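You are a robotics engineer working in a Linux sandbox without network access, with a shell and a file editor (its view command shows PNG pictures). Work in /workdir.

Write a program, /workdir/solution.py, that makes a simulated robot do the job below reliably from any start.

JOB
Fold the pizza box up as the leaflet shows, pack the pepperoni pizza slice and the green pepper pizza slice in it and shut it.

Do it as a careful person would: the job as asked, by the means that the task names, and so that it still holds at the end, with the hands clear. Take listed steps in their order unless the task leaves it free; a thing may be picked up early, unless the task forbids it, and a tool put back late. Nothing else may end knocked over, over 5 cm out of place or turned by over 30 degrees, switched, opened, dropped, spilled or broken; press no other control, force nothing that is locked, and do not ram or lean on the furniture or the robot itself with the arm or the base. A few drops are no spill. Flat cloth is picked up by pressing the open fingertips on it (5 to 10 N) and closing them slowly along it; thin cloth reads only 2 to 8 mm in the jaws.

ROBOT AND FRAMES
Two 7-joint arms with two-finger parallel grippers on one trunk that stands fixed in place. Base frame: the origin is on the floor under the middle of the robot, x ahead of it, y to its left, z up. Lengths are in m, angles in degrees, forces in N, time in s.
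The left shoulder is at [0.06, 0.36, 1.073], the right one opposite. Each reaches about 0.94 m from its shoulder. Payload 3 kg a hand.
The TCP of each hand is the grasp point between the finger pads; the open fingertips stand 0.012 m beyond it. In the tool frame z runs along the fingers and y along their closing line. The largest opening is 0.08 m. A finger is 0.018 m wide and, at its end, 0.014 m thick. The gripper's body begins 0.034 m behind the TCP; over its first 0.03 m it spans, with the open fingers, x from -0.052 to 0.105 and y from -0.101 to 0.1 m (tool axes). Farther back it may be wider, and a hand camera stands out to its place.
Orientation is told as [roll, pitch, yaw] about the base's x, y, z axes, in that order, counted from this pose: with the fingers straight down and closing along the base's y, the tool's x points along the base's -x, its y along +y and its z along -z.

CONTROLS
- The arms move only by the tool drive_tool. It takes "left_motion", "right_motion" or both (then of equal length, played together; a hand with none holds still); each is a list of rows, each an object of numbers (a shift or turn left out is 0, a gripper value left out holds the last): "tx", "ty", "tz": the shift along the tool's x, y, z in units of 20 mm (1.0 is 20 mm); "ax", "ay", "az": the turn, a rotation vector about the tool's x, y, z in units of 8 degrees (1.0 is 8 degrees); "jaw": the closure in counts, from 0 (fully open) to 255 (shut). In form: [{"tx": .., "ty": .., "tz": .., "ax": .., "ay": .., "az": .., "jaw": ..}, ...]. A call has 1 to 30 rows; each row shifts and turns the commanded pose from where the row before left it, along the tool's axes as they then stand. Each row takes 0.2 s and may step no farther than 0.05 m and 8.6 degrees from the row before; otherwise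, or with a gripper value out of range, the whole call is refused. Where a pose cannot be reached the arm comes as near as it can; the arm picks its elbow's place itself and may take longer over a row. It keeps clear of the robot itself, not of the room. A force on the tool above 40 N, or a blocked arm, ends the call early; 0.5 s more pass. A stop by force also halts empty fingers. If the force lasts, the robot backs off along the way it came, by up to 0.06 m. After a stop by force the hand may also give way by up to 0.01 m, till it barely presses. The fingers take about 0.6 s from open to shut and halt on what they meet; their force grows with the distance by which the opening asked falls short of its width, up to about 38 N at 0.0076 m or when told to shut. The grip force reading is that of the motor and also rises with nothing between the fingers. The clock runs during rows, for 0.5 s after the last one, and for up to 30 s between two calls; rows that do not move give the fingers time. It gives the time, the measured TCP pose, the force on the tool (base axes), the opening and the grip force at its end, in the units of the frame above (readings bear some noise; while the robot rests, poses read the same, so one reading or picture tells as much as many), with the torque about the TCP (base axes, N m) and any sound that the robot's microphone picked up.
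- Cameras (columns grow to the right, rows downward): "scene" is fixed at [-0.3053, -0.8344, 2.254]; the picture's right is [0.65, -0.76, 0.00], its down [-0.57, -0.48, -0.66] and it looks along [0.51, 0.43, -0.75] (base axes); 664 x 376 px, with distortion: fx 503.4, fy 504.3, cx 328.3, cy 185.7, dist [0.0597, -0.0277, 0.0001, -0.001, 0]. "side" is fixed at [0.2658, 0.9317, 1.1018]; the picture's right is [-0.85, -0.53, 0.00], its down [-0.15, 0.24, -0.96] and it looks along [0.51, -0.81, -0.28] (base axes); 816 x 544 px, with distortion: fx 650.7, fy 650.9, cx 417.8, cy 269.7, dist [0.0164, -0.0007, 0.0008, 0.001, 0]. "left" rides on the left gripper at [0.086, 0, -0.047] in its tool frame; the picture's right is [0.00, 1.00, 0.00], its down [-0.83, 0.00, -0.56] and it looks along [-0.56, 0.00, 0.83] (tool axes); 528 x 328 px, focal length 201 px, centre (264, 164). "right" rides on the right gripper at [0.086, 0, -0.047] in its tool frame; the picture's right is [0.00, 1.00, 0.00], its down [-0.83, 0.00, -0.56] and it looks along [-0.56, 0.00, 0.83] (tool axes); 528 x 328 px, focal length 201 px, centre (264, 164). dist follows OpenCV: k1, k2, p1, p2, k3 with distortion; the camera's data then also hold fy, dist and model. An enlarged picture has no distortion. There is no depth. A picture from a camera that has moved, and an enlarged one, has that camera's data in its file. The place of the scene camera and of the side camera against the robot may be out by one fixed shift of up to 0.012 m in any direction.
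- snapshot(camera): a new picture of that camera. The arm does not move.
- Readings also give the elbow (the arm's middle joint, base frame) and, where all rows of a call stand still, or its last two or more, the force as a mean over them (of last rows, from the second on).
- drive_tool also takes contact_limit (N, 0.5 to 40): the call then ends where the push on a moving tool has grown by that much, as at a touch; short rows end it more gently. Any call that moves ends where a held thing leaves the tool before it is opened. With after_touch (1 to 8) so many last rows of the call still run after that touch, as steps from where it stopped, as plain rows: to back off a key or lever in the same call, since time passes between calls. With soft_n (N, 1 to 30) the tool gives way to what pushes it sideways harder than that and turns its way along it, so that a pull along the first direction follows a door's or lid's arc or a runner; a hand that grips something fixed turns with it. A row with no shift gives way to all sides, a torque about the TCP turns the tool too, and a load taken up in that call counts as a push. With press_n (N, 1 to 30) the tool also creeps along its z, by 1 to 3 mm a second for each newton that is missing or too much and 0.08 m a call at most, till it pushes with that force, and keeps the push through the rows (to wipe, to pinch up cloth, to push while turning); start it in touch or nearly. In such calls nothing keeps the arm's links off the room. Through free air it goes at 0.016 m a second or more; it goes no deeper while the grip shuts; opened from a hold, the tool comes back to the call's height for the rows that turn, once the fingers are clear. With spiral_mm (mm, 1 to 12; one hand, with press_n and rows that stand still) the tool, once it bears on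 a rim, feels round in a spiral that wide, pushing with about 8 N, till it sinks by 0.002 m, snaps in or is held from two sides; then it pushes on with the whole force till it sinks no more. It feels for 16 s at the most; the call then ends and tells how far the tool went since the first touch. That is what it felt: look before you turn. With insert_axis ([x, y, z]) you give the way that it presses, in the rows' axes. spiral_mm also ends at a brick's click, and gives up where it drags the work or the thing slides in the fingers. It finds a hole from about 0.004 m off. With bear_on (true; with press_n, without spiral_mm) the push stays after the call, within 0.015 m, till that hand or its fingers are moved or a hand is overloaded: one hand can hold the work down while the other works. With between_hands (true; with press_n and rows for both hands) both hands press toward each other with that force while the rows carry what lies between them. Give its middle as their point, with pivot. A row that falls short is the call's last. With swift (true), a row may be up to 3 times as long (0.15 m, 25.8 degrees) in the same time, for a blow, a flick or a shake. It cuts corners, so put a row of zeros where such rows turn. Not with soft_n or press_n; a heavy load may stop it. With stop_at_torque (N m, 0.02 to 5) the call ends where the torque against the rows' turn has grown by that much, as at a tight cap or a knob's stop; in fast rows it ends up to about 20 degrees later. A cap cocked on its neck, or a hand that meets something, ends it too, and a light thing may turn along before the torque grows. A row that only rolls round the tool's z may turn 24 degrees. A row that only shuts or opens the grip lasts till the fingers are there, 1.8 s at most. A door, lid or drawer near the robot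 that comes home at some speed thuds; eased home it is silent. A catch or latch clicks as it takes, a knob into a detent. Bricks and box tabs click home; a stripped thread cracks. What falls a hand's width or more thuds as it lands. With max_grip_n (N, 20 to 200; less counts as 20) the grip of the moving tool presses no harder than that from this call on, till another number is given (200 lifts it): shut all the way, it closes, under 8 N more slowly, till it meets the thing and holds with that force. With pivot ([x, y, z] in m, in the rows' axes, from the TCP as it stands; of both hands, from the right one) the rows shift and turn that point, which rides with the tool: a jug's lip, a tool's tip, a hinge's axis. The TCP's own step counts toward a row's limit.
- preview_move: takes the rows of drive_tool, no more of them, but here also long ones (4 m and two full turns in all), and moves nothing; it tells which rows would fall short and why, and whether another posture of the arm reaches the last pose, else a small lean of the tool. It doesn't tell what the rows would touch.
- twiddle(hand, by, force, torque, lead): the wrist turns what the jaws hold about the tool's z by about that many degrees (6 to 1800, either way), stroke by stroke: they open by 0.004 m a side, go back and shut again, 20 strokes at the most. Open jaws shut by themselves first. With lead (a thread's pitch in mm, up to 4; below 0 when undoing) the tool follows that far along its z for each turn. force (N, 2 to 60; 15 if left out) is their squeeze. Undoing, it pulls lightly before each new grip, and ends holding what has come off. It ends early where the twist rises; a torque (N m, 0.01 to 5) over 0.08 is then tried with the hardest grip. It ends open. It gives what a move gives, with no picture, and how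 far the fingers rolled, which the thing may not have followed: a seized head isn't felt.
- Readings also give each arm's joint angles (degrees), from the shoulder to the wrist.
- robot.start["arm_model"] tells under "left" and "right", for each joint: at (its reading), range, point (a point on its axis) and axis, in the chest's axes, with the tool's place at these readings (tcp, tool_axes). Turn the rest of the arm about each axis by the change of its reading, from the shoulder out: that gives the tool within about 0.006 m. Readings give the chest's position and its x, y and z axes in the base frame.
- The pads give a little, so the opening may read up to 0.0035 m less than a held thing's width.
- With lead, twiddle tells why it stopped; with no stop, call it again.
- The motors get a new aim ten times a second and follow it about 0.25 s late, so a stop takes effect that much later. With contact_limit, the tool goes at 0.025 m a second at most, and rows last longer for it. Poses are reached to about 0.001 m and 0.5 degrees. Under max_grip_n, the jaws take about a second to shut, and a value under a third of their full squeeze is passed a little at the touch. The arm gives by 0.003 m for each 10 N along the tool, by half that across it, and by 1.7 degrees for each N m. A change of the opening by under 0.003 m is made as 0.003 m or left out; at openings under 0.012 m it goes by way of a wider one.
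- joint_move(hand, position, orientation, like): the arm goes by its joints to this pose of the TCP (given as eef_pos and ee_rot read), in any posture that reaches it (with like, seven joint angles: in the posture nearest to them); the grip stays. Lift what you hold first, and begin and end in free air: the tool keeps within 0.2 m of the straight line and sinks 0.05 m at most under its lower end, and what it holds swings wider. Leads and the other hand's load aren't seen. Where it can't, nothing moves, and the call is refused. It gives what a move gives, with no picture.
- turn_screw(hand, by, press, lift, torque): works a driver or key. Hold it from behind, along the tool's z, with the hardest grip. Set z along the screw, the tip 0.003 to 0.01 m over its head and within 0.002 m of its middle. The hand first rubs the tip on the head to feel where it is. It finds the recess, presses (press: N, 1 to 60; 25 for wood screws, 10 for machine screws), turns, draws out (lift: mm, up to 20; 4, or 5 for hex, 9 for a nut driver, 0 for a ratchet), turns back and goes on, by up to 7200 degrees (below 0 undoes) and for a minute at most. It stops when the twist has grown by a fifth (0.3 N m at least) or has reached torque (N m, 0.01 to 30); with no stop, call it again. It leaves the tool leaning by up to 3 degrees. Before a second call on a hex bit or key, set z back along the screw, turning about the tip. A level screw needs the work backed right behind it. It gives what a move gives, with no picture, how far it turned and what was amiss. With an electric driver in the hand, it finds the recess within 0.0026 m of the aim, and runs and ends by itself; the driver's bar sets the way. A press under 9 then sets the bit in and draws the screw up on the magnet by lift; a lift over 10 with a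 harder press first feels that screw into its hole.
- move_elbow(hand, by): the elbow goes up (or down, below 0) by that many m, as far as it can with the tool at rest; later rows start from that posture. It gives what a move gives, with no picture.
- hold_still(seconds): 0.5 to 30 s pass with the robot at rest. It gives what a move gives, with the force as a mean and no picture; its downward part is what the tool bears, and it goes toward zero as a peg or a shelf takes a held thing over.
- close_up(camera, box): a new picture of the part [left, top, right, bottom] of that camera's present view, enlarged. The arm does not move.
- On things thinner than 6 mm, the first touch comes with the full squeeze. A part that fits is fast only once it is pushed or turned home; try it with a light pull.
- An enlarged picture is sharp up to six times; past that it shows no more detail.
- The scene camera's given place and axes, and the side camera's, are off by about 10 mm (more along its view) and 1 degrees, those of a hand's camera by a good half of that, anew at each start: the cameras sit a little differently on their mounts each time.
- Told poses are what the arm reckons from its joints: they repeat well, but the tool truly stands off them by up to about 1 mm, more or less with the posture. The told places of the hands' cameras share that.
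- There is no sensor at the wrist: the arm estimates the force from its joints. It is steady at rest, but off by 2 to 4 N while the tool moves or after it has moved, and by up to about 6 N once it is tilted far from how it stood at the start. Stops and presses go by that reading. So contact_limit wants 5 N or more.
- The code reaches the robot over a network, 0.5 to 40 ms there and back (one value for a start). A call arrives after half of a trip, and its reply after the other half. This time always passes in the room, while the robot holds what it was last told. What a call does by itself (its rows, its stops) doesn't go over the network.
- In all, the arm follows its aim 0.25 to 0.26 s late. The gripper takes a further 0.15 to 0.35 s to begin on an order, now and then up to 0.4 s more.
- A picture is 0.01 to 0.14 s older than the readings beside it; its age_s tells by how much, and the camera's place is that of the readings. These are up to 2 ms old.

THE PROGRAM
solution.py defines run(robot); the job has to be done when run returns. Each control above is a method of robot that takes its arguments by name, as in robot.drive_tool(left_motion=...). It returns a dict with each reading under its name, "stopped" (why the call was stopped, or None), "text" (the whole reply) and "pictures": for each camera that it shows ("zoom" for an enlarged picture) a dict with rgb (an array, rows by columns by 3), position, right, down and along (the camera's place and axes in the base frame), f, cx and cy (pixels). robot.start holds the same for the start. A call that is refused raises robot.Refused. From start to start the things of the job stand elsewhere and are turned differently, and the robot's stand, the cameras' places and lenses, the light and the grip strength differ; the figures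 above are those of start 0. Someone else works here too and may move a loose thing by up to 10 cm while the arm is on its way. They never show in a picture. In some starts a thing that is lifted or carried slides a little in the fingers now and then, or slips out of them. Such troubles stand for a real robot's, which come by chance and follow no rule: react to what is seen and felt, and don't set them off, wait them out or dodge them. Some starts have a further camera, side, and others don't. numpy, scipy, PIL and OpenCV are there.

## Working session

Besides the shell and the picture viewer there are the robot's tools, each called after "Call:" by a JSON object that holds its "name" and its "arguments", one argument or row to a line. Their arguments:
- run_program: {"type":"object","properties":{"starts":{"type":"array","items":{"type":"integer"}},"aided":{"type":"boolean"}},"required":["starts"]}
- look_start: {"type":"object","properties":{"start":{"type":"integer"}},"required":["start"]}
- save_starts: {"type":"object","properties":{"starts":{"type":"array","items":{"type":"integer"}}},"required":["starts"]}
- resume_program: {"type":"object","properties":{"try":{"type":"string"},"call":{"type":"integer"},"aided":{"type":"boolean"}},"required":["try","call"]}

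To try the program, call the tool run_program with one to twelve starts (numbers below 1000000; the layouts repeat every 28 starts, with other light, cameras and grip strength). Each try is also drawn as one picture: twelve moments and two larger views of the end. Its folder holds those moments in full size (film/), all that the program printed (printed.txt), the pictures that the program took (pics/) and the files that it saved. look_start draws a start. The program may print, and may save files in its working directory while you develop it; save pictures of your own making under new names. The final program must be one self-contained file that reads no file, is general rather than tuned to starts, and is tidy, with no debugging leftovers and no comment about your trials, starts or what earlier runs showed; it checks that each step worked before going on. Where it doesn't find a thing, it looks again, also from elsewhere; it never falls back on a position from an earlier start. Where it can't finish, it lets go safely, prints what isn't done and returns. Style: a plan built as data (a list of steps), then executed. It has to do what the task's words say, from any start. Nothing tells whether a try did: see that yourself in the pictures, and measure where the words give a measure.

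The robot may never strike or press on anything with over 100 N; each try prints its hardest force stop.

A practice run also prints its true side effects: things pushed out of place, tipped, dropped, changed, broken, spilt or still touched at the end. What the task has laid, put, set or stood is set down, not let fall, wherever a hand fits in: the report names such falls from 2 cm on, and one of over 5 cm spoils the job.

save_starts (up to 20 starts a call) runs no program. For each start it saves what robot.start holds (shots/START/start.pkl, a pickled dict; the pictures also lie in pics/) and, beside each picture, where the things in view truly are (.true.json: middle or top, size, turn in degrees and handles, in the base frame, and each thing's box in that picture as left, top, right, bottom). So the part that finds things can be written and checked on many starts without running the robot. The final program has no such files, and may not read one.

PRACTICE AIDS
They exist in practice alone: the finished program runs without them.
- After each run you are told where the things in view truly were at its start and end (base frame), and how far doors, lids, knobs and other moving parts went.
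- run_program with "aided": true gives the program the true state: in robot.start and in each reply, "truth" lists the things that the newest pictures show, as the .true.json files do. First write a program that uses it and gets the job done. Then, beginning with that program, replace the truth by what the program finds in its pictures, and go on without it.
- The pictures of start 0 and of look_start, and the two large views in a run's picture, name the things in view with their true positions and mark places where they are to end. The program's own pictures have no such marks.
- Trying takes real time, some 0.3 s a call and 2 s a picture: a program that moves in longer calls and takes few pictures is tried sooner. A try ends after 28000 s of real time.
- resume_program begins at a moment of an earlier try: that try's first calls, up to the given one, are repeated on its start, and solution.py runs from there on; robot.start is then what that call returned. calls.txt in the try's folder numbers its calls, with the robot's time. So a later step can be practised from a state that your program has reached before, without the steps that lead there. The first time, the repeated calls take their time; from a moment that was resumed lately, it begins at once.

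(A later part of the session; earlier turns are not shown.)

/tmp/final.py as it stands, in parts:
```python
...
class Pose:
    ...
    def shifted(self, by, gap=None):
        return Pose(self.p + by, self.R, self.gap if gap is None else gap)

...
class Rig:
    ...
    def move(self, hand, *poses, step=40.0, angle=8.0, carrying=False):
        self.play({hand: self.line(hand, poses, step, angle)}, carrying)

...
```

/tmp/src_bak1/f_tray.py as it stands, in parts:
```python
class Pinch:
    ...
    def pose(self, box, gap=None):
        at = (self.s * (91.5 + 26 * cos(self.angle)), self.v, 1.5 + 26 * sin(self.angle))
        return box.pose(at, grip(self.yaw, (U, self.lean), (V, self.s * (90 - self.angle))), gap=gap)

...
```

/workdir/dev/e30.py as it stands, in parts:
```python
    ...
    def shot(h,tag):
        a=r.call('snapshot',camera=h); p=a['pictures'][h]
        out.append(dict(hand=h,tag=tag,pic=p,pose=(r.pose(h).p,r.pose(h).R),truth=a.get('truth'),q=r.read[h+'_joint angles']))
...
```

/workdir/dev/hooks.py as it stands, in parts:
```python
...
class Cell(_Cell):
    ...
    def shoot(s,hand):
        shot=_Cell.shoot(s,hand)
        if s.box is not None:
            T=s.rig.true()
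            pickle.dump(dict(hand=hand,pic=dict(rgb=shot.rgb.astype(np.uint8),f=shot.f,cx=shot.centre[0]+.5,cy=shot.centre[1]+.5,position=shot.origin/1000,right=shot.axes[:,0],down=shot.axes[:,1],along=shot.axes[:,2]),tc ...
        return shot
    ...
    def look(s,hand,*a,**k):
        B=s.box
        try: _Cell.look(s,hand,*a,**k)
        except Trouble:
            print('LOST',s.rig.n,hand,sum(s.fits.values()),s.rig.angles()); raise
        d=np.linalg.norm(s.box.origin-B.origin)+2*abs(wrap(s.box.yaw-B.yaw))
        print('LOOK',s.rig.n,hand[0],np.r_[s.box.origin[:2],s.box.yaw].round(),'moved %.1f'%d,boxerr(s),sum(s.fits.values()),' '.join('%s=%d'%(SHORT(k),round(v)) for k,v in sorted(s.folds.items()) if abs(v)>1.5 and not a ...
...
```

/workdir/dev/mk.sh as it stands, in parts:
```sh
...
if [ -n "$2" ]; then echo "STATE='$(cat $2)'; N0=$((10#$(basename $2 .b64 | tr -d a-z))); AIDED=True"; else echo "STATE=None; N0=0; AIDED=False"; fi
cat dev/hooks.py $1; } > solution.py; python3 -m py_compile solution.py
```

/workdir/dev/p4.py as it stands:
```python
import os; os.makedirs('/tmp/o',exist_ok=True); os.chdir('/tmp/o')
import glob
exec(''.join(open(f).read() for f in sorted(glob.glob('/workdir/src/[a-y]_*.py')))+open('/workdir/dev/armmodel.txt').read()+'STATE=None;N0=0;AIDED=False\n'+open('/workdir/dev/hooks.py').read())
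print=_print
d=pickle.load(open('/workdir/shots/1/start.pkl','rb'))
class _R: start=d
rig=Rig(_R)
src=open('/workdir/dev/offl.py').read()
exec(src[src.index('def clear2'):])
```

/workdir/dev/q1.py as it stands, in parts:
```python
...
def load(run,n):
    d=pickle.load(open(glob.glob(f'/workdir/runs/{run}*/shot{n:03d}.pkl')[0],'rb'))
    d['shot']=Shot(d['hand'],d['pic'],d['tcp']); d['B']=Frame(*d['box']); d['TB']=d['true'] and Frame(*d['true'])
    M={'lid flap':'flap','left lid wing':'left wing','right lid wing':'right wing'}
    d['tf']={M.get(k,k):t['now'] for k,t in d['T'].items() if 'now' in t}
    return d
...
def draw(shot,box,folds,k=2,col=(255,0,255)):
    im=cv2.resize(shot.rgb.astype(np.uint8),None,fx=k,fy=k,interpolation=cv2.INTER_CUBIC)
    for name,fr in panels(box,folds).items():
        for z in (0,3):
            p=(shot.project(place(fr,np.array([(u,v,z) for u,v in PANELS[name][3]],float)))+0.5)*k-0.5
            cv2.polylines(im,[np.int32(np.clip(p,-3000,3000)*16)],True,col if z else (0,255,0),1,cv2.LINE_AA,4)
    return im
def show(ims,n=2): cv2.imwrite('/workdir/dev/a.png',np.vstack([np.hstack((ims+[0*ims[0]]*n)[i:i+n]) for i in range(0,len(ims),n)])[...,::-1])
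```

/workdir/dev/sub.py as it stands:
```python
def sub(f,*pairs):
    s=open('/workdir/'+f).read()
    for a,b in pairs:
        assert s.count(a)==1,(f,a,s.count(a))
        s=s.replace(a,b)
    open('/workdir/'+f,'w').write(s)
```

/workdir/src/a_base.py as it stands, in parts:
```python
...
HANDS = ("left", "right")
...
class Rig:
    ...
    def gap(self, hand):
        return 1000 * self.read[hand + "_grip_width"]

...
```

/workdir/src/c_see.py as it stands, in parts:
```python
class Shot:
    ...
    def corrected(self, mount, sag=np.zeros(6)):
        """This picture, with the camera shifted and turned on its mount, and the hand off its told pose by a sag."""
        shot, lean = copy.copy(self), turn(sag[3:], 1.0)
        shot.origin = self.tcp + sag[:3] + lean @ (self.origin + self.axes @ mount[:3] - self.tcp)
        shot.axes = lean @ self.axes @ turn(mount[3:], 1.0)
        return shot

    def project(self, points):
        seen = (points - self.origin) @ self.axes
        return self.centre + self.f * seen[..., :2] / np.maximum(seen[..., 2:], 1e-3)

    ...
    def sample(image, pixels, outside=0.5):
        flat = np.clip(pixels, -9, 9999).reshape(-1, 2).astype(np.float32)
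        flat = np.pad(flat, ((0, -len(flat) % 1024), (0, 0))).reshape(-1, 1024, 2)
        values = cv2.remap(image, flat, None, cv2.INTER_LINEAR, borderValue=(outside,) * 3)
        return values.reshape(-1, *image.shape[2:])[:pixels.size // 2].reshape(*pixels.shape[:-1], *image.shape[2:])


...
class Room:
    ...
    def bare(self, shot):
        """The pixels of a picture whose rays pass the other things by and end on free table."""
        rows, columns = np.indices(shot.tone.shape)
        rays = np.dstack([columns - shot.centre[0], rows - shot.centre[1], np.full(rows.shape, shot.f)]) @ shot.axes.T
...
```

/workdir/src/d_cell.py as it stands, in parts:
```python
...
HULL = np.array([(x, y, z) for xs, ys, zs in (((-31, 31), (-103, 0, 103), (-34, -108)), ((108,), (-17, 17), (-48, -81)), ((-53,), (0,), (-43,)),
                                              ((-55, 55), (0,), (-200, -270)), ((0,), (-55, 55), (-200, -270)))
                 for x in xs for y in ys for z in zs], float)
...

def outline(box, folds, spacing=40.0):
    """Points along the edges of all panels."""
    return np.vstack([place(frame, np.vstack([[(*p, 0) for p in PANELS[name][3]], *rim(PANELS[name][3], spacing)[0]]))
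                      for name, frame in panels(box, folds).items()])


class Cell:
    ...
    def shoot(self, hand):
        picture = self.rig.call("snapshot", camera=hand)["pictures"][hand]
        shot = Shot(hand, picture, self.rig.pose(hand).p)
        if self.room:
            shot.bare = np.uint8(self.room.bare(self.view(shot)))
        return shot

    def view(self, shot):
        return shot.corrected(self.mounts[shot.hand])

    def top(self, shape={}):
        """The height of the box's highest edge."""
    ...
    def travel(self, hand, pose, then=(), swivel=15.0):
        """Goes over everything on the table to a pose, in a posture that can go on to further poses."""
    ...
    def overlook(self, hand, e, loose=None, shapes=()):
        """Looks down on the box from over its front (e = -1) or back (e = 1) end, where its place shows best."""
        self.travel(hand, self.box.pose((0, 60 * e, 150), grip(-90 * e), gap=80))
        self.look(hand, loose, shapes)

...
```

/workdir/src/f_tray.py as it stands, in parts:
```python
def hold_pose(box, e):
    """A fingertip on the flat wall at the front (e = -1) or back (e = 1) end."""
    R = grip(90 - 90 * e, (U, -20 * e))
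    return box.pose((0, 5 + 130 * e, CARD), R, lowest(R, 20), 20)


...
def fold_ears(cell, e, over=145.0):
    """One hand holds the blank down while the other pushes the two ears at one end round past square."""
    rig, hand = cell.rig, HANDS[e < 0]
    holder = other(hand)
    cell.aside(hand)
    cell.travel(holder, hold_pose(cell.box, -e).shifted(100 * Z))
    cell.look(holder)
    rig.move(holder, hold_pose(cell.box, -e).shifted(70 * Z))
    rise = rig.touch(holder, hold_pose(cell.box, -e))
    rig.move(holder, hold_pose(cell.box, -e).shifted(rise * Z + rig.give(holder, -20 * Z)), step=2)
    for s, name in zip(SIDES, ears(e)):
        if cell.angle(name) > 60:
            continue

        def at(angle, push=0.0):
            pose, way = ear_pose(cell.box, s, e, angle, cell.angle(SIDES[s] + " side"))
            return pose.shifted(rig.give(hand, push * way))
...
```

```bash
cd /workdir && grep -h "passed its limit" runs/09*/log.txt | grep -o "limit at [0-9.]* N" | sort | uniq -c; grep -h "passed its limit" runs/096*/log.txt | head -2 | cut -c1-600; grep -n "MERIT\|LOST" -A1 runs/096_start40/log.txt | sed -n 1,200p | grep -B3 -A3 LOST | cut -c1-200; cat src/c_see.py
```

```text
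     16 limit at 40 N
Could not fold up one side: stopped in row 4 (left hand): the force on the tool passed its limit at 40 N (the readings are from after the stop); the commanded pose is now the measured one.
Could not fold up one side: stopped in row 1 (left hand): the force on the tool passed its limit at 40 N (the readings are from after the stop); the commanded pose is now the measured one.
21:MERIT [70. 70.  7. 49.]
22-LOOK 173 l [561. 148.   2.] moved 22.7 err [ 0.2 -0.4  0.1] [72  1] Lside=85 Rbear=-2 Rfear=-2 Rside=84 | Lside=83 Rside=84
--
30:LOST 205 right [18  1] Lside=84 Rside=84
31-Could not fold in the back ears: the box is not where it was.
--
33:MERIT [170. 160. 152. 150. 138. 136.]


class Shot:
    """A picture of a hand's camera. Its tone is 0 on the blue table, about 0.5 on grey things and 1 on the card."""

    def __init__(self, hand, picture, tcp):
        self.hand, self.tcp, self.f = hand, tcp, picture["f"]
        self.origin = 1000 * np.array(picture["position"], float)
        self.axes = Rotation.from_matrix(np.c_[picture["right"], picture["down"], picture["along"]]).as_matrix()
        self.centre = vec(picture["cx"], picture["cy"]) - 0.5
        self.rgb = np.asarray(picture["rgb"], np.float32)
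        soft = cv2.GaussianBlur(self.rgb, (0, 0), 0.8) + 6
        warmth = np.log(soft[..., 0] / soft[..., 2])
        blue = (warmth < -0.15) & (soft[..., 2] > 60)
        self.tone = (warmth - (np.median(warmth[blue]) if blue.sum() > 500 else -0.38)) / 0.76
        self.step = self.rgb[..., 0] - self.rgb[..., 2]
        self.bare = np.ones(self.tone.shape, np.uint8)

    def corrected(self, mount, sag=np.zeros(6)):
        """This picture, with the camera shifted and turned on its mount, and the hand off its told pose by a sag."""
        shot, lean = copy.copy(self), turn(sag[3:], 1.0)
        shot.origin = self.tcp + sag[:3] + lean @ (self.origin + self.axes @ mount[:3] - self.tcp)
        shot.axes = lean @ self.axes @ turn(mount[3:], 1.0)
        return shot

    def project(self, points):
        seen = (points - self.origin) @ self.axes
        return self.centre + self.f * seen[..., :2] / np.maximum(seen[..., 2:], 1e-3)

    @staticmethod
    def sample(image, pixels, outside=0.5):
        flat = np.clip(pixels, -9, 9999).reshape(-1, 2).astype(np.float32)
        flat = np.pad(flat, ((0, -len(flat) % 1024), (0, 0))).reshape(-1, 1024, 2)
        values = cv2.remap(image, flat, None, cv2.INTER_LINEAR, borderValue=(outside,) * 3)
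        return values.reshape(-1, *image.shape[2:])[:pixels.size // 2].reshape(*pixels.shape[:-1], *image.shape[2:])


def rim(outline, spacing):
    """Points along an outline, each with the direction of its edge."""
    points, ways = [], []
    for a, b in zip(outline, outline[1:] + outline[:1]):
        a, b = vec(*a, 0), vec(*b, 0)
        length = np.linalg.norm(b - a)
        n = int(length / spacing + 0.4)
        points += [a + (b - a) * (k + 0.5) / n for k in range(n)]
        ways += [(b - a) / length] * n
    return np.array(points), np.array(ways)


RIMS = {name: rim(outline, 7.0) for name, (_, _, _, outline) in PANELS.items()}


def place(frame, points):
    return frame.origin + points @ frame.axes.T


def match_outline(shot, box, folds, reach):
    """Pairs points on the outline of the box as it should look with the card-to-table edges within some pixels of them."""
    frames = panels(box, folds)
    cover = np.zeros(3 * np.array(shot.tone.shape), np.uint8)
    corners = {}
    for name, frame in frames.items():
        solid = np.array([(u, v, z) for z in (0, CARD) for u, v in PANELS[name][3]], float)
        corners[name] = np.clip(shot.project(place(frame, solid)), -3000, 3000)
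        for face in np.split(corners[name], 2):
            cv2.fillPoly(cover, [np.int32(face * 48)], 1, shift=4)
    steps = np.arange(-reach - 4, reach + 4.1, 0.5)
    matches = []
    for name, frame in frames.items():
        points, ways = RIMS[name]
        low, high = (shot.project(place(frame, points + Z * z)) for z in (0, CARD))
        along = shot.project(place(frame, points + ways)) - low
        normal = along[:, ::-1] * (1, -1) / (np.linalg.norm(along, axis=1)[:, None] + 1e-9)
        normal *= np.sign(((low - corners[name].mean(axis=0)) * normal).sum(axis=1))[:, None]
        top = ((high - low) * normal).sum(axis=1) > 0
        pixel = np.where(top[:, None], high, low)
        free = sum(shot.sample(cover, 3 * (pixel + k * normal), 1) for k in (0.7, 1.5, 2.5, 5)) == 0
        lines = pixel[:, None] + steps[:, None] * normal[:, None]
        tone, step = shot.sample(shot.tone, lines), shot.sample(shot.step, lines, 0)
        edge = (np.minimum(tone[:, :-16], tone[:, 2:-14]) > 0.72) & (np.maximum(tone[:, 14:-2], tone[:, 16:]) < 0.3)
        edge &= shot.sample(shot.bare, lines[:, 8:-8], 0) > 0
        drop = (step[:, 7:-9] - step[:, 9:-7]) * edge / (1 + (steps[8:-8] / reach) ** 2)
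        inside, outside = pixel - 2.5 * normal, pixel + 3 * normal
        surplus = (shot.sample(shot.tone, outside) > 0.85) & (shot.sample(shot.bare, outside, 0) > 0)
        wrong = free & (shot.sample(cover, 3 * inside, 0) > 0) & ((shot.sample(shot.tone, inside) < 0.3) | surplus)
        found, offsets = free & (drop.max(axis=1) > 5), []
        for profile, k in zip(step[found], drop[found].argmax(axis=1) + 8):
            fall = np.maximum(profile[k - 4:k + 4] - profile[k - 3:k + 5], 0) ** 2
            offsets.append(fall @ (steps[k - 4:k + 4] + 0.25) / fall.sum())
        matches.append((name, (points + np.outer(top, Z * CARD))[found], pixel[found] + normal[found] * np.array(offsets)[:, None],
                        normal[found], wrong.sum()))
    return matches


def fit_box(shots, mount, box, folds, loose=None, calibrate=False, reaches=(12, 6, 3, 2), unsure=(60, 20)):
    """Fits the box's place to one camera's pictures; with it the loose folds (name: how unsure) and, if asked, the mount.

    Gives the box, its folds, the mount, and for each panel how many outline points fit and how many are plainly wrong.
    """
    loose = loose or {}
    stands = [next(k for k, other in enumerate(shots) if np.linalg.norm(other.tcp - shot.tcp) < 3) for shot in shots]
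    stands = np.unique(stands, return_inverse=True)[1]
    start = np.r_[box.origin[:2], box.yaw, [folds.get(name, 0.0) for name in loose], mount, np.zeros(6 * stands.max() + 6)]
    spread = np.r_[unsure[0], unsure, list(loose.values()), vec(6, 6, 6, 0.6, 0.6, 0.6) * (1 if calibrate else 1e-3),
                   [0.4, 0.4, 0.6, 0.2, 0.2, 0.1] * (stands.max() + 1)]

    def unpack(x):
        x = start + x * spread
        sixes = x[3 + len(loose):].reshape(-1, 6)
        views = [shot.corrected(sixes[0], sixes[1 + k]) for shot, k in zip(shots, stands)]
        return Frame((*x[:2], box.origin[2]), x[2]), {**folds, **dict(zip(loose, x[3:]))}, sixes[0], views

    def misses(x, matches):
        at, bent, _, views = unpack(x)
        frames = panels(at, bent)
        return [(name, ((view.project(place(frames[name], points)) - pixels) * normals).sum(axis=1), wrong)
                for view, found in zip(views, matches) for name, points, pixels, normals, wrong in found]

    def cost(x, matches, scale):
        miss = np.concatenate([each for _, each, _ in misses(x, matches)])
        return np.r_[np.sign(miss) * np.sqrt(np.log1p((miss / scale) ** 2)), x]

    x = np.zeros(len(start))
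    for reach in reaches:
        at, bent, _, views = unpack(x)
        matches = [match_outline(view, at, bent, reach) for view in views]
        x = least_squares(cost, x, args=(matches, reach / 4), method="lm", max_nfev=8 * len(x)).x
    fits = {name: np.zeros(2, int) for name in PANELS}
    for name, miss, wrong in misses(x, matches):
        fits[name] += (np.abs(miss) < 1.2).sum(), wrong
    return (*unpack(x)[:3], fits)


def search_box(shots, folds, xs, ys, yaws):
    """The place on a grid at which the box covers the most card and the least table, with table all round it."""
    flat = Frame((0, 0, 0), 0)
    inner, plan = [], np.zeros((800, 800), np.uint8)
    for name, (_, _, _, outline) in PANELS.items():
        frame, points = panel(flat, name, folds), rim(outline, 45.0 if name != "wall top" else 999.0)[0].reshape(-1, 3)
        middle = vec(*np.mean(outline, axis=0), 0)
        inner += list(place(frame, points + 10 * (middle - points) / np.linalg.norm(middle - points, axis=1)[:, None]))
        cv2.fillPoly(plan, [np.int32(place(frame, np.array([(*p, 0) for p in outline]))[:, :2] + 400)], 1)
    ring = max(cv2.findContours(cv2.dilate(plan, np.ones((25, 25))), cv2.RETR_EXTERNAL, cv2.CHAIN_APPROX_NONE)[0], key=len)[::30, 0] - 400.0
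    points = np.vstack([inner, np.c_[ring, np.zeros(len(ring))]])
    weights = np.r_[np.ones(len(inner)), -0.5 * np.ones(len(ring))] / len(inner)
    maps = [cv2.GaussianBlur(np.float32(shot.tone > 0.75) - np.float32(shot.tone < 0.25), (0, 0), 2) for shot in shots]
    grid = np.array([(x, y, TABLE) for x in xs for y in ys])
    best = []
    for yaw in yaws:
        placed = grid[:, None] + points @ turn(Z, yaw).T
        score = sum(shot.sample(image, shot.project(placed), 0) for shot, image in zip(shots, maps)) @ weights
        best.append((score.max(), Frame(grid[score.argmax()], yaw)))
    return max(best, key=lambda each: each[0])[1]


def top_view(shot, image, frame, us, vs, outside):
    """A picture as it lies on a level plane: rows along the frame's u, columns along its v."""
    u, v = np.meshgrid(us, vs, indexing="ij")
    return shot.sample(image, shot.project(place(frame, np.dstack([u, v, 0 * u]))), outside)


HUES = np.float32([(0, 1, 0), (1.5, -1.5, 0), (0, 0.7, -0.7)])


def slice_pattern(name, step):
    """The top of a slice in a dark margin: cheese, four toppings in a zigzag, sauce and crust."""
    image = np.full((121, 273, 3), (140, 105, 65), np.float32)
    image[7:114, 7:266] = 190, 80, 55
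    image[7:114, 7:222] = 245, 235, 165
    image[14:107, 234:258] = 228, 172, 95
    for k in range(4):
        if name == "pepperoni":
            cv2.circle(image, (42 + 50 * k, 60 + 17 * (-1) ** k), 25, (185, 80, 78), -1)
        else:
            cv2.circle(image, (42 + 50 * k, 60 - 17 * (-1) ** k), 23, (95, 110, 55), 6)
    frame = (np.arange(-(half // step), half // step + 1) * step * 2 + 2 * half for half in (30, 68))
    rows, columns = (np.int32(each) for each in frame)
    return np.ascontiguousarray(cv2.GaussianBlur(image, (0, 0), 1.5 * step)[rows][:, columns])


def find_slice(shot, name, around, radius):
    """The axes of a slice whose top is level with a point and within a distance of it, and how well it matches (0 to 1)."""
    best, image = (-1.0, Frame(around, 0.0)), cv2.transform(shot.rgb, HUES)
    for step, turns in ((2.5, np.arange(0, 360, 6)), (1.0, np.arange(-4.5, 5, 1.5))):
        pattern, guess = cv2.transform(slice_pattern(name, step), HUES), best[1]
        us, vs = (np.arange(-(radius // step) - n // 2, radius // step + n // 2 + 1) * step for n in pattern.shape[:2])
        best, margin = (-1.0, guess), round(7 / step)
        cheese = np.s_[margin:-margin, margin:-4 * margin]
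        for angle in turns:
            frame = Frame(guess.origin, guess.yaw + angle)
            view = top_view(shot, image, frame, us, vs, 0)
            scores = sum(cv2.matchTemplate(view[part], pattern[part], cv2.TM_CCOEFF_NORMED) for part in (np.s_[:], cheese)) / 2
            spot = np.unravel_index(scores.argmax(), scores.shape)
            if scores[spot] > best[0]:
                best = (scores[spot], Frame(frame.point(*(vec(*spot) - radius // step) * step, 0), frame.yaw))
        radius = 8
    return best[1], float(best[0])


class Room:
    """Where the table is free, seen from above. Low things are the board and the slices; all else counts as tall."""

    STEP, XS, YS = 5.0, np.arange(100, 1300, 5.0), np.arange(-800, 1100, 5.0)
    low = BOARD + SLICE + 4

    def __init__(self, shots, box, slices):
        level = Frame((0, 0, TABLE), 0.0)
        free = np.zeros((len(self.XS), len(self.YS)), np.uint8)
        for shot in shots:
            blue = np.float32((shot.tone < 0.25) & (shot.rgb[..., 2] > 70))
            free |= top_view(shot, blue, level, self.XS, self.YS, 0) > 0.5
        _, labels, sizes, _ = cv2.connectedComponentsWithStats(cv2.morphologyEx(free, cv2.MORPH_OPEN, np.ones((3, 3))))
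        free = np.uint8((labels > 0) & (sizes[labels, cv2.CC_STAT_AREA] > 0.15 * sizes[1:, cv2.CC_STAT_AREA].max()))
        fronts = self.XS[free.argmax(axis=0)][free.sum(axis=0) > 40]
        self.edge = float(np.percentile(fronts, 30))
        for _, _, _, outline in PANELS.values():
            corners = self.cells(place(box, np.array([(*p, 0) for p in outline], float)))
            cv2.fillPoly(free, [corners[:, ::-1].copy()], 1)
            cv2.polylines(free, [corners[:, ::-1].copy()], True, 1, 4)
        free[self.XS < self.edge + 20] = 1
        free = cv2.morphologyEx(free, cv2.MORPH_CLOSE, np.ones((4, 4)))
        low = np.zeros_like(free)
        for each in slices:
            cv2.line(low, *(tuple(map(int, self.cells(each.point(0, v, 0))[::-1])) for v in (-50, 50)), 1, 38)
        self.maps = [self.STEP * (cv2.distanceTransform(mask, cv2.DIST_L2, 5) - cv2.distanceTransform(1 - mask, cv2.DIST_L2, 5))
                     for mask in (free, free | low)]

    def cells(self, points):
        return np.int32(np.round((points[..., :2] - (self.XS[0], self.YS[0])) / self.STEP))

    def clearance(self, points):
        """How far each point is from the things on the table."""
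        cells = np.clip(self.cells(points), 0, (len(self.XS) - 1, len(self.YS) - 1))
        anything, tall = (each[cells[..., 0], cells[..., 1]] for each in self.maps)
        height = points[..., 2] - TABLE
        return np.minimum(np.maximum(anything, 3 * (height - self.low)), tall + 0.2 * height)

    def bare(self, shot):
        """The pixels of a picture whose rays pass the other things by and end on free table."""
        rows, columns = np.indices(shot.tone.shape)
        rays = np.dstack([columns - shot.centre[0], rows - shot.centre[1], np.full(rows.shape, shot.f)]) @ shot.axes.T
        ends, passing = (shot.origin + rays * (z - shot.origin[2]) / np.minimum(rays[..., 2:], -1) for z in (TABLE, TABLE + BOARD))
        return (np.minimum(self.clearance(ends), self.clearance(passing)) > 14) & (ends[..., 0] > self.edge + 8)
```

```bash
cd /workdir && cat dev/q1.py | head -50; for r in 095_start1 095_start2 095_start6 095_start8 096_start31 096_start33 096_start40 096_start54; do echo $r; sed -n '/STATE.*back ears/,/STATE.*roll the/p' runs/$r/log.txt | grep "LOOK\|LOST\|STATE" | cut -c1-75; done
```

```text
exec(open('/workdir/dev/p4.py').read())
import glob
def load(run,n):
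    d=pickle.load(open(glob.glob(f'/workdir/runs/{run}*/shot{n:03d}.pkl')[0],'rb'))
    d['shot']=Shot(d['hand'],d['pic'],d['tcp']); d['B']=Frame(*d['box']); d['TB']=d['true'] and Frame(*d['true'])
    M={'lid flap':'flap','left lid wing':'left wing','right lid wing':'right wing'}
    d['tf']={M.get(k,k):t['now'] for k,t in d['T'].items() if 'now' in t}
    return d
def err(B,T): return np.r_[T.local(B.origin)[:2],wrap(B.yaw-T.yaw)]
def draw(shot,box,folds,k=2,col=(255,0,255)):
    im=cv2.resize(shot.rgb.astype(np.uint8),None,fx=k,fy=k,interpolation=cv2.INTER_CUBIC)
    for name,fr in panels(box,folds).items():
        for z in (0,3):
            p=(shot.project(place(fr,np.array([(u,v,z) for u,v in PANELS[name][3]],float)))+0.5)*k-0.5
            cv2.polylines(im,[np.int32(np.clip(p,-3000,3000)*16)],True,col if z else (0,255,0),1,cv2.LINE_AA,4)
    return im
def show(ims,n=2): cv2.imwrite('/workdir/dev/a.png',np.vstack([np.hstack((ims+[0*ims[0]]*n)[i:i+n]) for i in range(0,len(ims),n)])[...,::-1])
095_start1
STATE 176 fold in the back ears
LOOK 179 r [632.  92.  -2.] moved 0.8 err [-2.2  1.1  0.1] [129   0] Lside=
LOOK 186 l [634.  92.  -3.] moved 3.0 err [ 0.3  1.2 -0.1] [178   0] Lbear=
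LOOK 192 l [635.  92.  -2.] moved 2.1 err [0.9 1.3 0.3] [154   0] Lbear=86 
LOOK 203 l [634.  91.  -2.] moved 2.3 err [ 0.6  0.3 -0. ] [145   2] Lbear=
STATE 203 fold in the front ears
LOOK 206 l [633.  90.  -2.] moved 1.5 err [-0.  -0.8  0.2] [120   0] Lbear=
LOOK 213 r [632.  90.  -3.] moved 1.8 err [-1.3 -0.4 -0.1] [127   0] Lbear=
LOOK 220 r [632.  93.  -2.] moved 2.6 err [-1.4  1.7  0.2] [123   0] Lbear=
LOOK 231 r [632.  92.  -2.] moved 1.0 err [-0.9  1.2 -0. ] [174   0] Lbear=
STATE 231 roll the front wall over the ears and lock it
095_start2
STATE 184 fold in the back ears
LOOK 188 l [612. 116.  -8.] moved 2.8 err [ 0.4 -1.2 -0. ] [51  0] Lbear=-4
LOOK 200 l [650. 109.  -8.] moved 0.7 err [ 1.3 -1.2 -0.1] [60  0] Lbear=-5
LOOK 205 r [648. 111.  -7.] moved 2.3 err [-0.5  0.  -0. ] [73  0] Lbear=-5
LOOK 212 l [650. 110.  -8.] moved 2.5 err [ 1.2 -0.4 -0.2] [182   0] Lbear=
LOOK 218 l [650. 111.  -7.] moved 1.6 err [0.8 0.3 0.2] [140   0] Lbear=86 
LOOK 229 l [649. 110.  -7.] moved 1.8 err [ 0.2 -0.9 -0.2] [91  1] Lbear=86
STATE 229 fold in the front ears
LOOK 232 l [649. 108.  -7.] moved 1.6 err [ 0.7 -2.1 -0. ] [115   1] Lbear=
LOOK 239 r [648. 111.  -8.] moved 3.7 err [-0.8  0.8 -0.2] [125   0] Lbear=
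LOOK 246 r [649. 111.  -7.] moved 1.0 err [-0.1  0.7 -0.1] [105   0] Lbear=
LOOK 257 r [647. 111.  -8.] moved 1.6 err [-1.2  0.7 -0.1] [144   0] Lbear=
STATE 257 roll the front wall over the ears and lock it
095_start6
STATE 204 fold in the back ears
LOOK 207 r [567. 130.  -0.] moved 1.8 err [ 1.  -1.7  0. ] [53  2] Lside=84
LOOK 219 r [610. 130.  -0.] moved 1.1 err [ 0.6 -1.3  0. ] [54  2] Lbear=-2
LOOK 222 r [609. 132.  -0.] moved 1.8 err [0.1 0.4 0. ] [64  0] Lbear=-2 Ls
LOOK 229 l [609. 134.  -0.] moved 2.2 err [-0.2  2.2 -0.2] [175   1] Lside=
LOOK 235 l [608. 134.  -0.] moved 1.3 err [-0.7  2.2  0.1] [131   0] Lbear=
LOOK 246 l [609. 132.  -0.] moved 2.4 err [-0.1  0.2 -0.2] [101   1] Lbear=
STATE 246 fold in the front ears
LOOK 249 l [608. 131.  -0.] moved 1.4 err [-0.7 -0.5  0. ] [112   0] Lbear=
LOOK 256 r [610. 133.  -0.] moved 2.7 err [ 1.4  0.8 -0.1] [154   0] Lbear=
LOOK 263 r [609. 132.  -0.] moved 1.8 err [ 0.2 -0.1  0.1] [122   0] Lbear=
LOOK 274 r [609. 132.  -0.] moved 1.0 err [ 0.9  0.1 -0.1] [131   0] Lbear=
STATE 274 roll the front wall over the ears and lock it
095_start8
STATE 184 fold in the back ears
LOOK 187 r [610.  93.  -5.] moved 0.6 err [-0.8  0.3 -0.1] [61  0] Lside=84
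LOOK 199 r [650.  89.  -5.] moved 0.7 err [-0.1  0.5 -0. ] [68  0] Lside=84
LOOK 202 r [649.  89.  -5.] moved 1.0 err [-1.  0.  0.] [74  0] Lside=84 Rb
LOOK 209 l [651.  91.  -5.] moved 3.4 err [ 0.9  2.2 -0.2] [179   7] Lside=
LOOK 215 l [650.  92.  -5.] moved 1.9 err [0.  2.9 0.2] [125   0] Lbear=86 
LOOK 226 l [650.  91.  -5.] moved 1.8 err [ 0.4  1.6 -0.1] [109   0] Lbear=
STATE 226 fold in the front ears
LOOK 229 l [651.  91.  -5.] moved 2.0 err [ 1.8  2.6 -0.2] [130   1] Lbear=
LOOK 236 r [649.  91.  -5.] moved 2.9 err [-0.6  1.9 -0. ] [134   1] Lbear=
LOOK 243 r [649.  88.  -5.] moved 3.0 err [-0.3 -0.5  0.1] [121   1] Lbear=
LOOK 254 r [648.  89.  -5.] moved 0.7 err [-0.4 -0.3  0. ] [145   0] Lbear=
STATE 254 roll the front wall over the ears and lock it
096_start31
STATE 184 fold in the back ears
LOOK 188 l [610. 127.  -8.] moved 1.0 err [ 0.3  0.9 -0.2] [49  0] Lbear=-3
LOOK 200 l [649. 121.  -7.] moved 0.9 err [0.6 0.6 0. ] [62  0] Lbear=-4 Ls
LOOK 205 r [648. 119.  -7.] moved 1.8 err [-0.3 -0.9  0.1] [82  0] Lbear=-4
LOOK 212 l [650. 121.  -8.] moved 3.4 err [ 1.7  1.6 -0.1] [188   0] Lbear=
LOOK 218 l [649. 122.  -7.] moved 1.9 err [0.3 1.9 0.2] [144   0] Lbear=86 
LOOK 229 l [650. 120.  -7.] moved 2.4 err [ 1.2 -0.1  0.1] [96  0] Lbear=86
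STATE 229 fold in the front ears
LOOK 232 l [651. 121.  -8.] moved 2.5 err [ 2.6  1.5 -0.1] [126   1] Lbear=
LOOK 239 r [649. 120.  -7.] moved 3.2 err [ 0.2  0.6 -0.1] [149   0] Lbear=
LOOK 246 r [649. 119.  -7.] moved 2.0 err [-0.  -0.6  0.1] [123   0] Lbear=
LOOK 257 r [648. 119.  -7.] moved 1.9 err [-0.4 -0.5 -0.1] [135   0] Lbear=
STATE 257 roll the front wall over the ears and lock it
096_start33
STATE 184 fold in the back ears
LOOK 188 l [567. 181.  -1.] moved 2.4 err [-0.4 -1.1 -0.2] [70  0] Lfear=-2
LOOK 200 l [609. 131.   0.] moved 1.7 err [-0.7 -1.2 -0.4] [60  6] Lfear=-2
LOOK 205 r [610. 133.   0.] moved 2.6 err [-0.1  1.1 -0.2] [97  2] Lfear=-2
LOOK 212 l [610. 131.   0.] moved 2.4 err [-0.2 -0.9 -0.4] [146   1] Lbear=
LOOK 218 l [609. 133.   0.] moved 2.3 err [-0.5  0.8 -0.2] [113   0] Lbear=
LOOK 229 l [608. 131.   0.] moved 2.8 err [-1.1 -0.9 -0.1] [80  2] Lbear=86
STATE 229 fold in the front ears
LOOK 232 l [609. 131.   0.] moved 0.4 err [-0.9 -0.6 -0.1] [75  6] Lbear=86
LOOK 244 l [639. 219. -19.] moved 1.9 err [-0.6 -1.6 -0.2] [105   2] Lbear=
LOOK 247 l [641. 219. -19.] moved 1.9 err [ 0.7 -0.8 -0.4] [110   1] Lbear=
LOOK 254 r [641. 221. -19.] moved 2.3 err [ 0.3  1.1 -0.3] [143   0] Lbear=
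LOOK 261 r [640. 221. -19.] moved 1.0 err [-0.4  1.  -0.1] [132   0] Lbear=
LOOK 272 r [640. 222. -19.] moved 0.5 err [-0.4  1.5 -0.2] [173   0] Lbear=
STATE 272 roll the front wall over the ears and lock it
096_start40
STATE 184 fold in the back ears
LOOK 188 l [560. 149.   2.] moved 0.5 err [-0.3  0.3  0.1] [54  0] Lside=85
LOOK 200 l [601. 150.   2.] moved 1.4 err [-0.1  0.4 -0.1] [56  1] Lside=85
LOST 205 right [18  1] Lside=84 Rside=84
STATE 212 fold in the back ears
LOOK 214 l [602. 151.   2.] moved 1.2 err [ 0.3  1.4 -0. ] [170   0] Lside=
STATE 214 fold in the back ears
LOOK 218 r [602. 150.   2.] moved 1.2 err [0.4 0.6 0.2] [30  0] Lside=85 Rs
LOOK 225 l [602. 151.   2.] moved 1.2 err [ 0.4  1.2 -0.1] [176   0] Lside=
LOOK 231 l [601. 151.   2.] moved 1.1 err [-0.4  1.3  0.1] [130   0] Lbear=
LOOK 242 l [601. 150.   2.] moved 1.4 err [-0.   0.3 -0. ] [107   0] Lbear=
STATE 242 fold in the front ears
LOOK 245 l [603. 151.   2.] moved 2.0 err [ 1.2  1.4 -0.2] [135   1] Lbear=
LOOK 252 r [601. 150.   2.] moved 2.0 err [-0.3  1.1 -0.2] [104   9] Lbear=
LOOK 259 r [601. 149.   2.] moved 1.6 err [0.2 0.  0.1] [116   0] Lbear=86 
LOOK 270 r [601. 149.   2.] moved 0.6 err [ 0.1 -0.5 -0. ] [112   0] Lbear=
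STATE 270 roll the front wall over the ears and lock it
096_start54
STATE 184 fold in the back ears
LOOK 187 r [534. 162.  -1.] moved 0.8 err [-1.   0.6  0.1] [63  0] Lside=82
LOST 194 left [133  23] Lside=81 Rside=83
STATE 207 fold in the back ears
LOOK 209 l [535. 151.  -0.] moved 11.0 err [-0.7  1.   0.1] [169   0] Lside
STATE 209 fold in the back ears
LOOK 213 r [535. 150.  -1.] moved 0.6 err [-1.   0.6  0.1] [62  0] Lside=82
LOOK 220 l [535. 151.  -1.] moved 1.0 err [-0.3  1.  -0.1] [158  22] Lside=
LOOK 226 l [536. 151.  -0.] moved 0.8 err [-0.2  0.8  0.2] [125   0] Lbear=
LOOK 237 l [535. 149.  -0.] moved 1.9 err [-0.7 -0.9  0.4] [91  1] Lbear=86
STATE 237 fold in the front ears
LOOK 240 l [536. 150.  -1.] moved 2.8 err [0.7 0.6 0. ] [125   1] Lbear=86 
LOOK 247 r [536. 150.  -0.] moved 1.6 err [0.2 0.1 0.4] [146   0] Lbear=86 
LOOK 254 r [535. 150.  -1.] moved 1.0 err [-0.1  0.4  0.1] [125   0] Lbear=
LOOK 265 r [535. 151.  -1.] moved 1.0 err [-0.6  1.1  0. ] [117   0] Lbear=
STATE 265 roll the front wall over the ears and lock it
```

```bash
cd /workdir && cat > /tmp/t7.py <<'E'
exec(open('/workdir/dev/q1.py').read())
ims=[]
for r,n in (('096_start40',205),('096_start54',194),('096_start40',200),('096_start54',220)):
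    d=load(r,n); s=d['shot'].corrected(d['mount']); 
    c_=None
    im=draw(s,d['TB'] or d['B'],d['folds'],k=2)
    ims.append(cv2.resize(im,None,fx=0.75,fy=0.75,interpolation=cv2.INTER_AREA))
show(ims)
E
python3 /tmp/t7.py
```

```text
(no output)
```

View /workdir/dev/a.png

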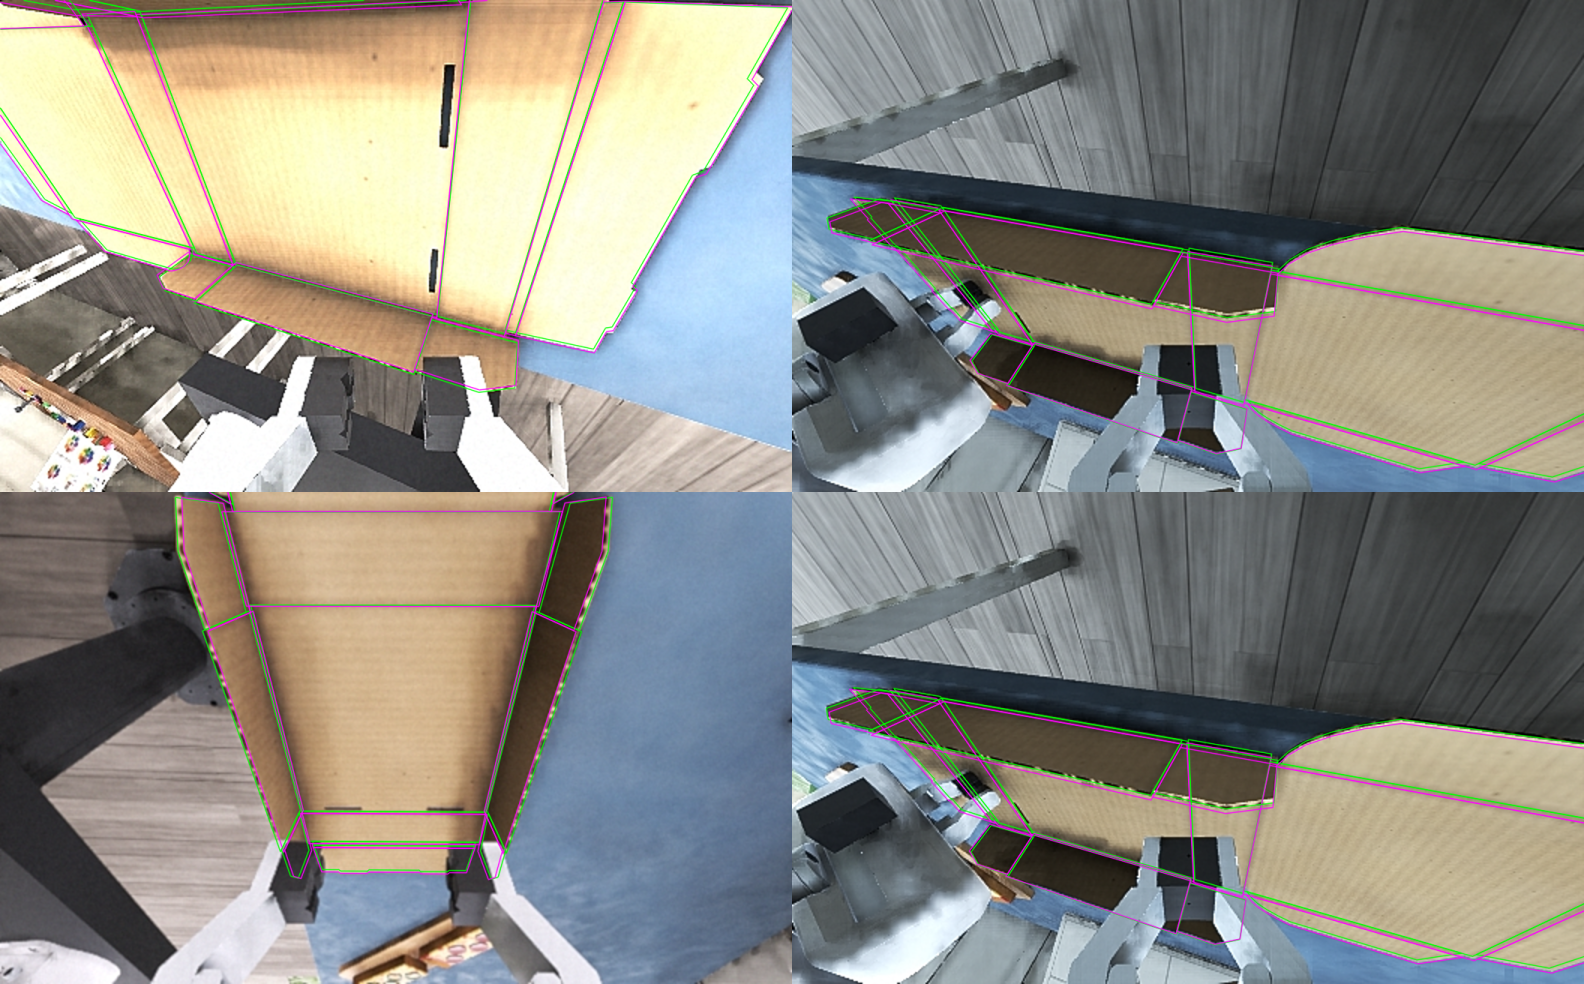

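```bash
cd /workdir && cat > /tmp/e1.py <<'E'
exec(open('/workdir/dev/sub.py').read())
sub('src/d_cell.py',
('''def outline(box, folds, spacing=40.0):''','''def hand_parts(pose, gap):
    """The corners of a gripper's body and of each of its fingers."""
    finger = np.array([(x, gap / 2 + y, z) for x in (-11, 11) for y, z in ((-2, 14), (18, 14), (-2, -25), (45, -25))])
    return [pose.p + part @ pose.R.T for part in (HULL, finger, finger * (1, -1, 1))]


def outline(box, folds, spacing=40.0):'''),
('''        if self.room:
            shot.bare = np.uint8(self.room.bare(self.view(shot)))
        return shot
''','''        if self.room:
            shot.bare = np.uint8(self.room.bare(self.view(shot)))
        for each in HANDS:
            for part in hand_parts(self.rig.pose(each), self.rig.gap(each)):
                if ((part - shot.origin) @ shot.axes[:, 2]).min() > 10:
                    cv2.fillConvexPoly(shot.bare, cv2.convexHull(np.int32(self.view(shot).project(part))), 0)
        return shot
'''))
sub('src/c_see.py',
('''        surplus = (shot.sample(shot.tone, outside) > 0.85) & (shot.sample(shot.bare, outside, 0) > 0)
        wrong = free & (shot.sample(cover, 3 * inside, 0) > 0) & ((shot.sample(shot.tone, inside) < 0.3) | surplus)
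''','''        wrong = free & (shot.sample(cover, 3 * inside, 0) > 0) & (shot.sample(shot.bare, outside, 0) > 0)
        wrong &= (shot.sample(shot.tone, inside) < 0.3) | (shot.sample(shot.tone, outside) > 0.85)
'''))
sub('src/f_tray.py',
('''    cell.travel(holder, hold_pose(cell.box, -e).shifted(100 * Z))
    cell.look(holder)
    rig.move(holder, hold_pose(cell.box, -e).shifted(70 * Z))
''','''    cell.overlook(holder, -e)
    cell.travel(holder, hold_pose(cell.box, -e).shifted(70 * Z), [hold_pose(cell.box, -e)])
'''))
sub('dev/hooks.py',("n=s.rig.n),open(","n=s.rig.n,bare=np.packbits(shot.bare)),open("))
E
python3 /tmp/e1.py; dev/mk.sh dev/full.py; cat dev/full.py; cat dev/q8.py
```

```text
# replay Cell.look offline on saved shots (default args), with the room's bare mask
exec(open('/workdir/dev/q5.py').read())
import sys
from multiprocessing import Pool
cv2.setNumThreads(1)
def one(f):
    run=f.split('/')[-2]; n=int(f[-7:-4])
    d=pickle.load(open(f,'rb'))
    if not d['true'] or not d['mount'].any(): return None
    TB=Frame(*d['true'])
    if np.linalg.norm((d['tcp']-TB.origin)[:2])>230: return None
    st=[s for s in sorted(glob.glob('/workdir/runs/%s/state*.b64'%run)) if int(s[-7:-4])<=n][-1]
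    c=mkcell(st[14:-4])
    M={'lid flap':'flap','left lid wing':'left wing','right lid wing':'right wing'}
    tf={M.get(k,k):t['now'] for k,t in d['T'].items() if 'now' in t and t['n']==d['n']}
    folds={**d['folds'],**tf}
    rng=np.random.default_rng(n)
    c.box=Frame(TB.origin+[*rng.normal(0,float(sys.argv[2]),2),0],TB.yaw+rng.normal(0,.4))
    c.folds={k:v+(rng.normal(0,2) if k in slack(folds) else 0) for k,v in folds.items()}
    c.mounts[d['hand']]=d['mount']
    shot=Shot(d['hand'],d['pic'],d['tcp']); shot.bare=np.uint8(c.room.bare(c.view(shot))); c.shoot=lambda h:shot
    ok=1
    try: _Cell.look(c,d['hand'],{'lid':5.0} if c.angle('lid')>30 else None)
    except Trouble: ok=0
    se=max([abs(c.folds[k]-folds[k]) for k in slack(folds) if 'side' in k] or [0])
    return run,n,d['hand'][0],TB.local(d['tcp']),err(c.box,TB),se,sum(c.fits.values()),ok,abs(c.angle(*LID)-sum(folds.get(k,0) for k in LID))
def err(B,T): return np.r_[T.local(B.origin)[:2],wrap(B.yaw-T.yaw)]
with Pool(2) as p: R=[r for r in p.map(one,sorted(glob.glob('/workdir/runs/%s*/shot*.pkl'%sys.argv[1]))) if r]
E=np.array([[*np.abs(r[4]),r[5],r[8]] for r in R])
np.set_printoptions(precision=2)
print(len(R),'mean',E.mean(0),'p90',np.percentile(E,90,axis=0),'max',E.max(0),'n>3',(E[:,:2].max(1)>3).sum(),'lost',sum(not r[7] for r in R))
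np.set_printoptions(precision=1)
for r in R:
    if np.abs(r[4][:2]).max()>3.3 or r[6][0]<40 or r[6][1]>.08*r[6][0] or r[8]>6: print(r[0],r[1],r[2],r[3].round(),r[4],round(r[5]),r[6],round(r[8]))
```

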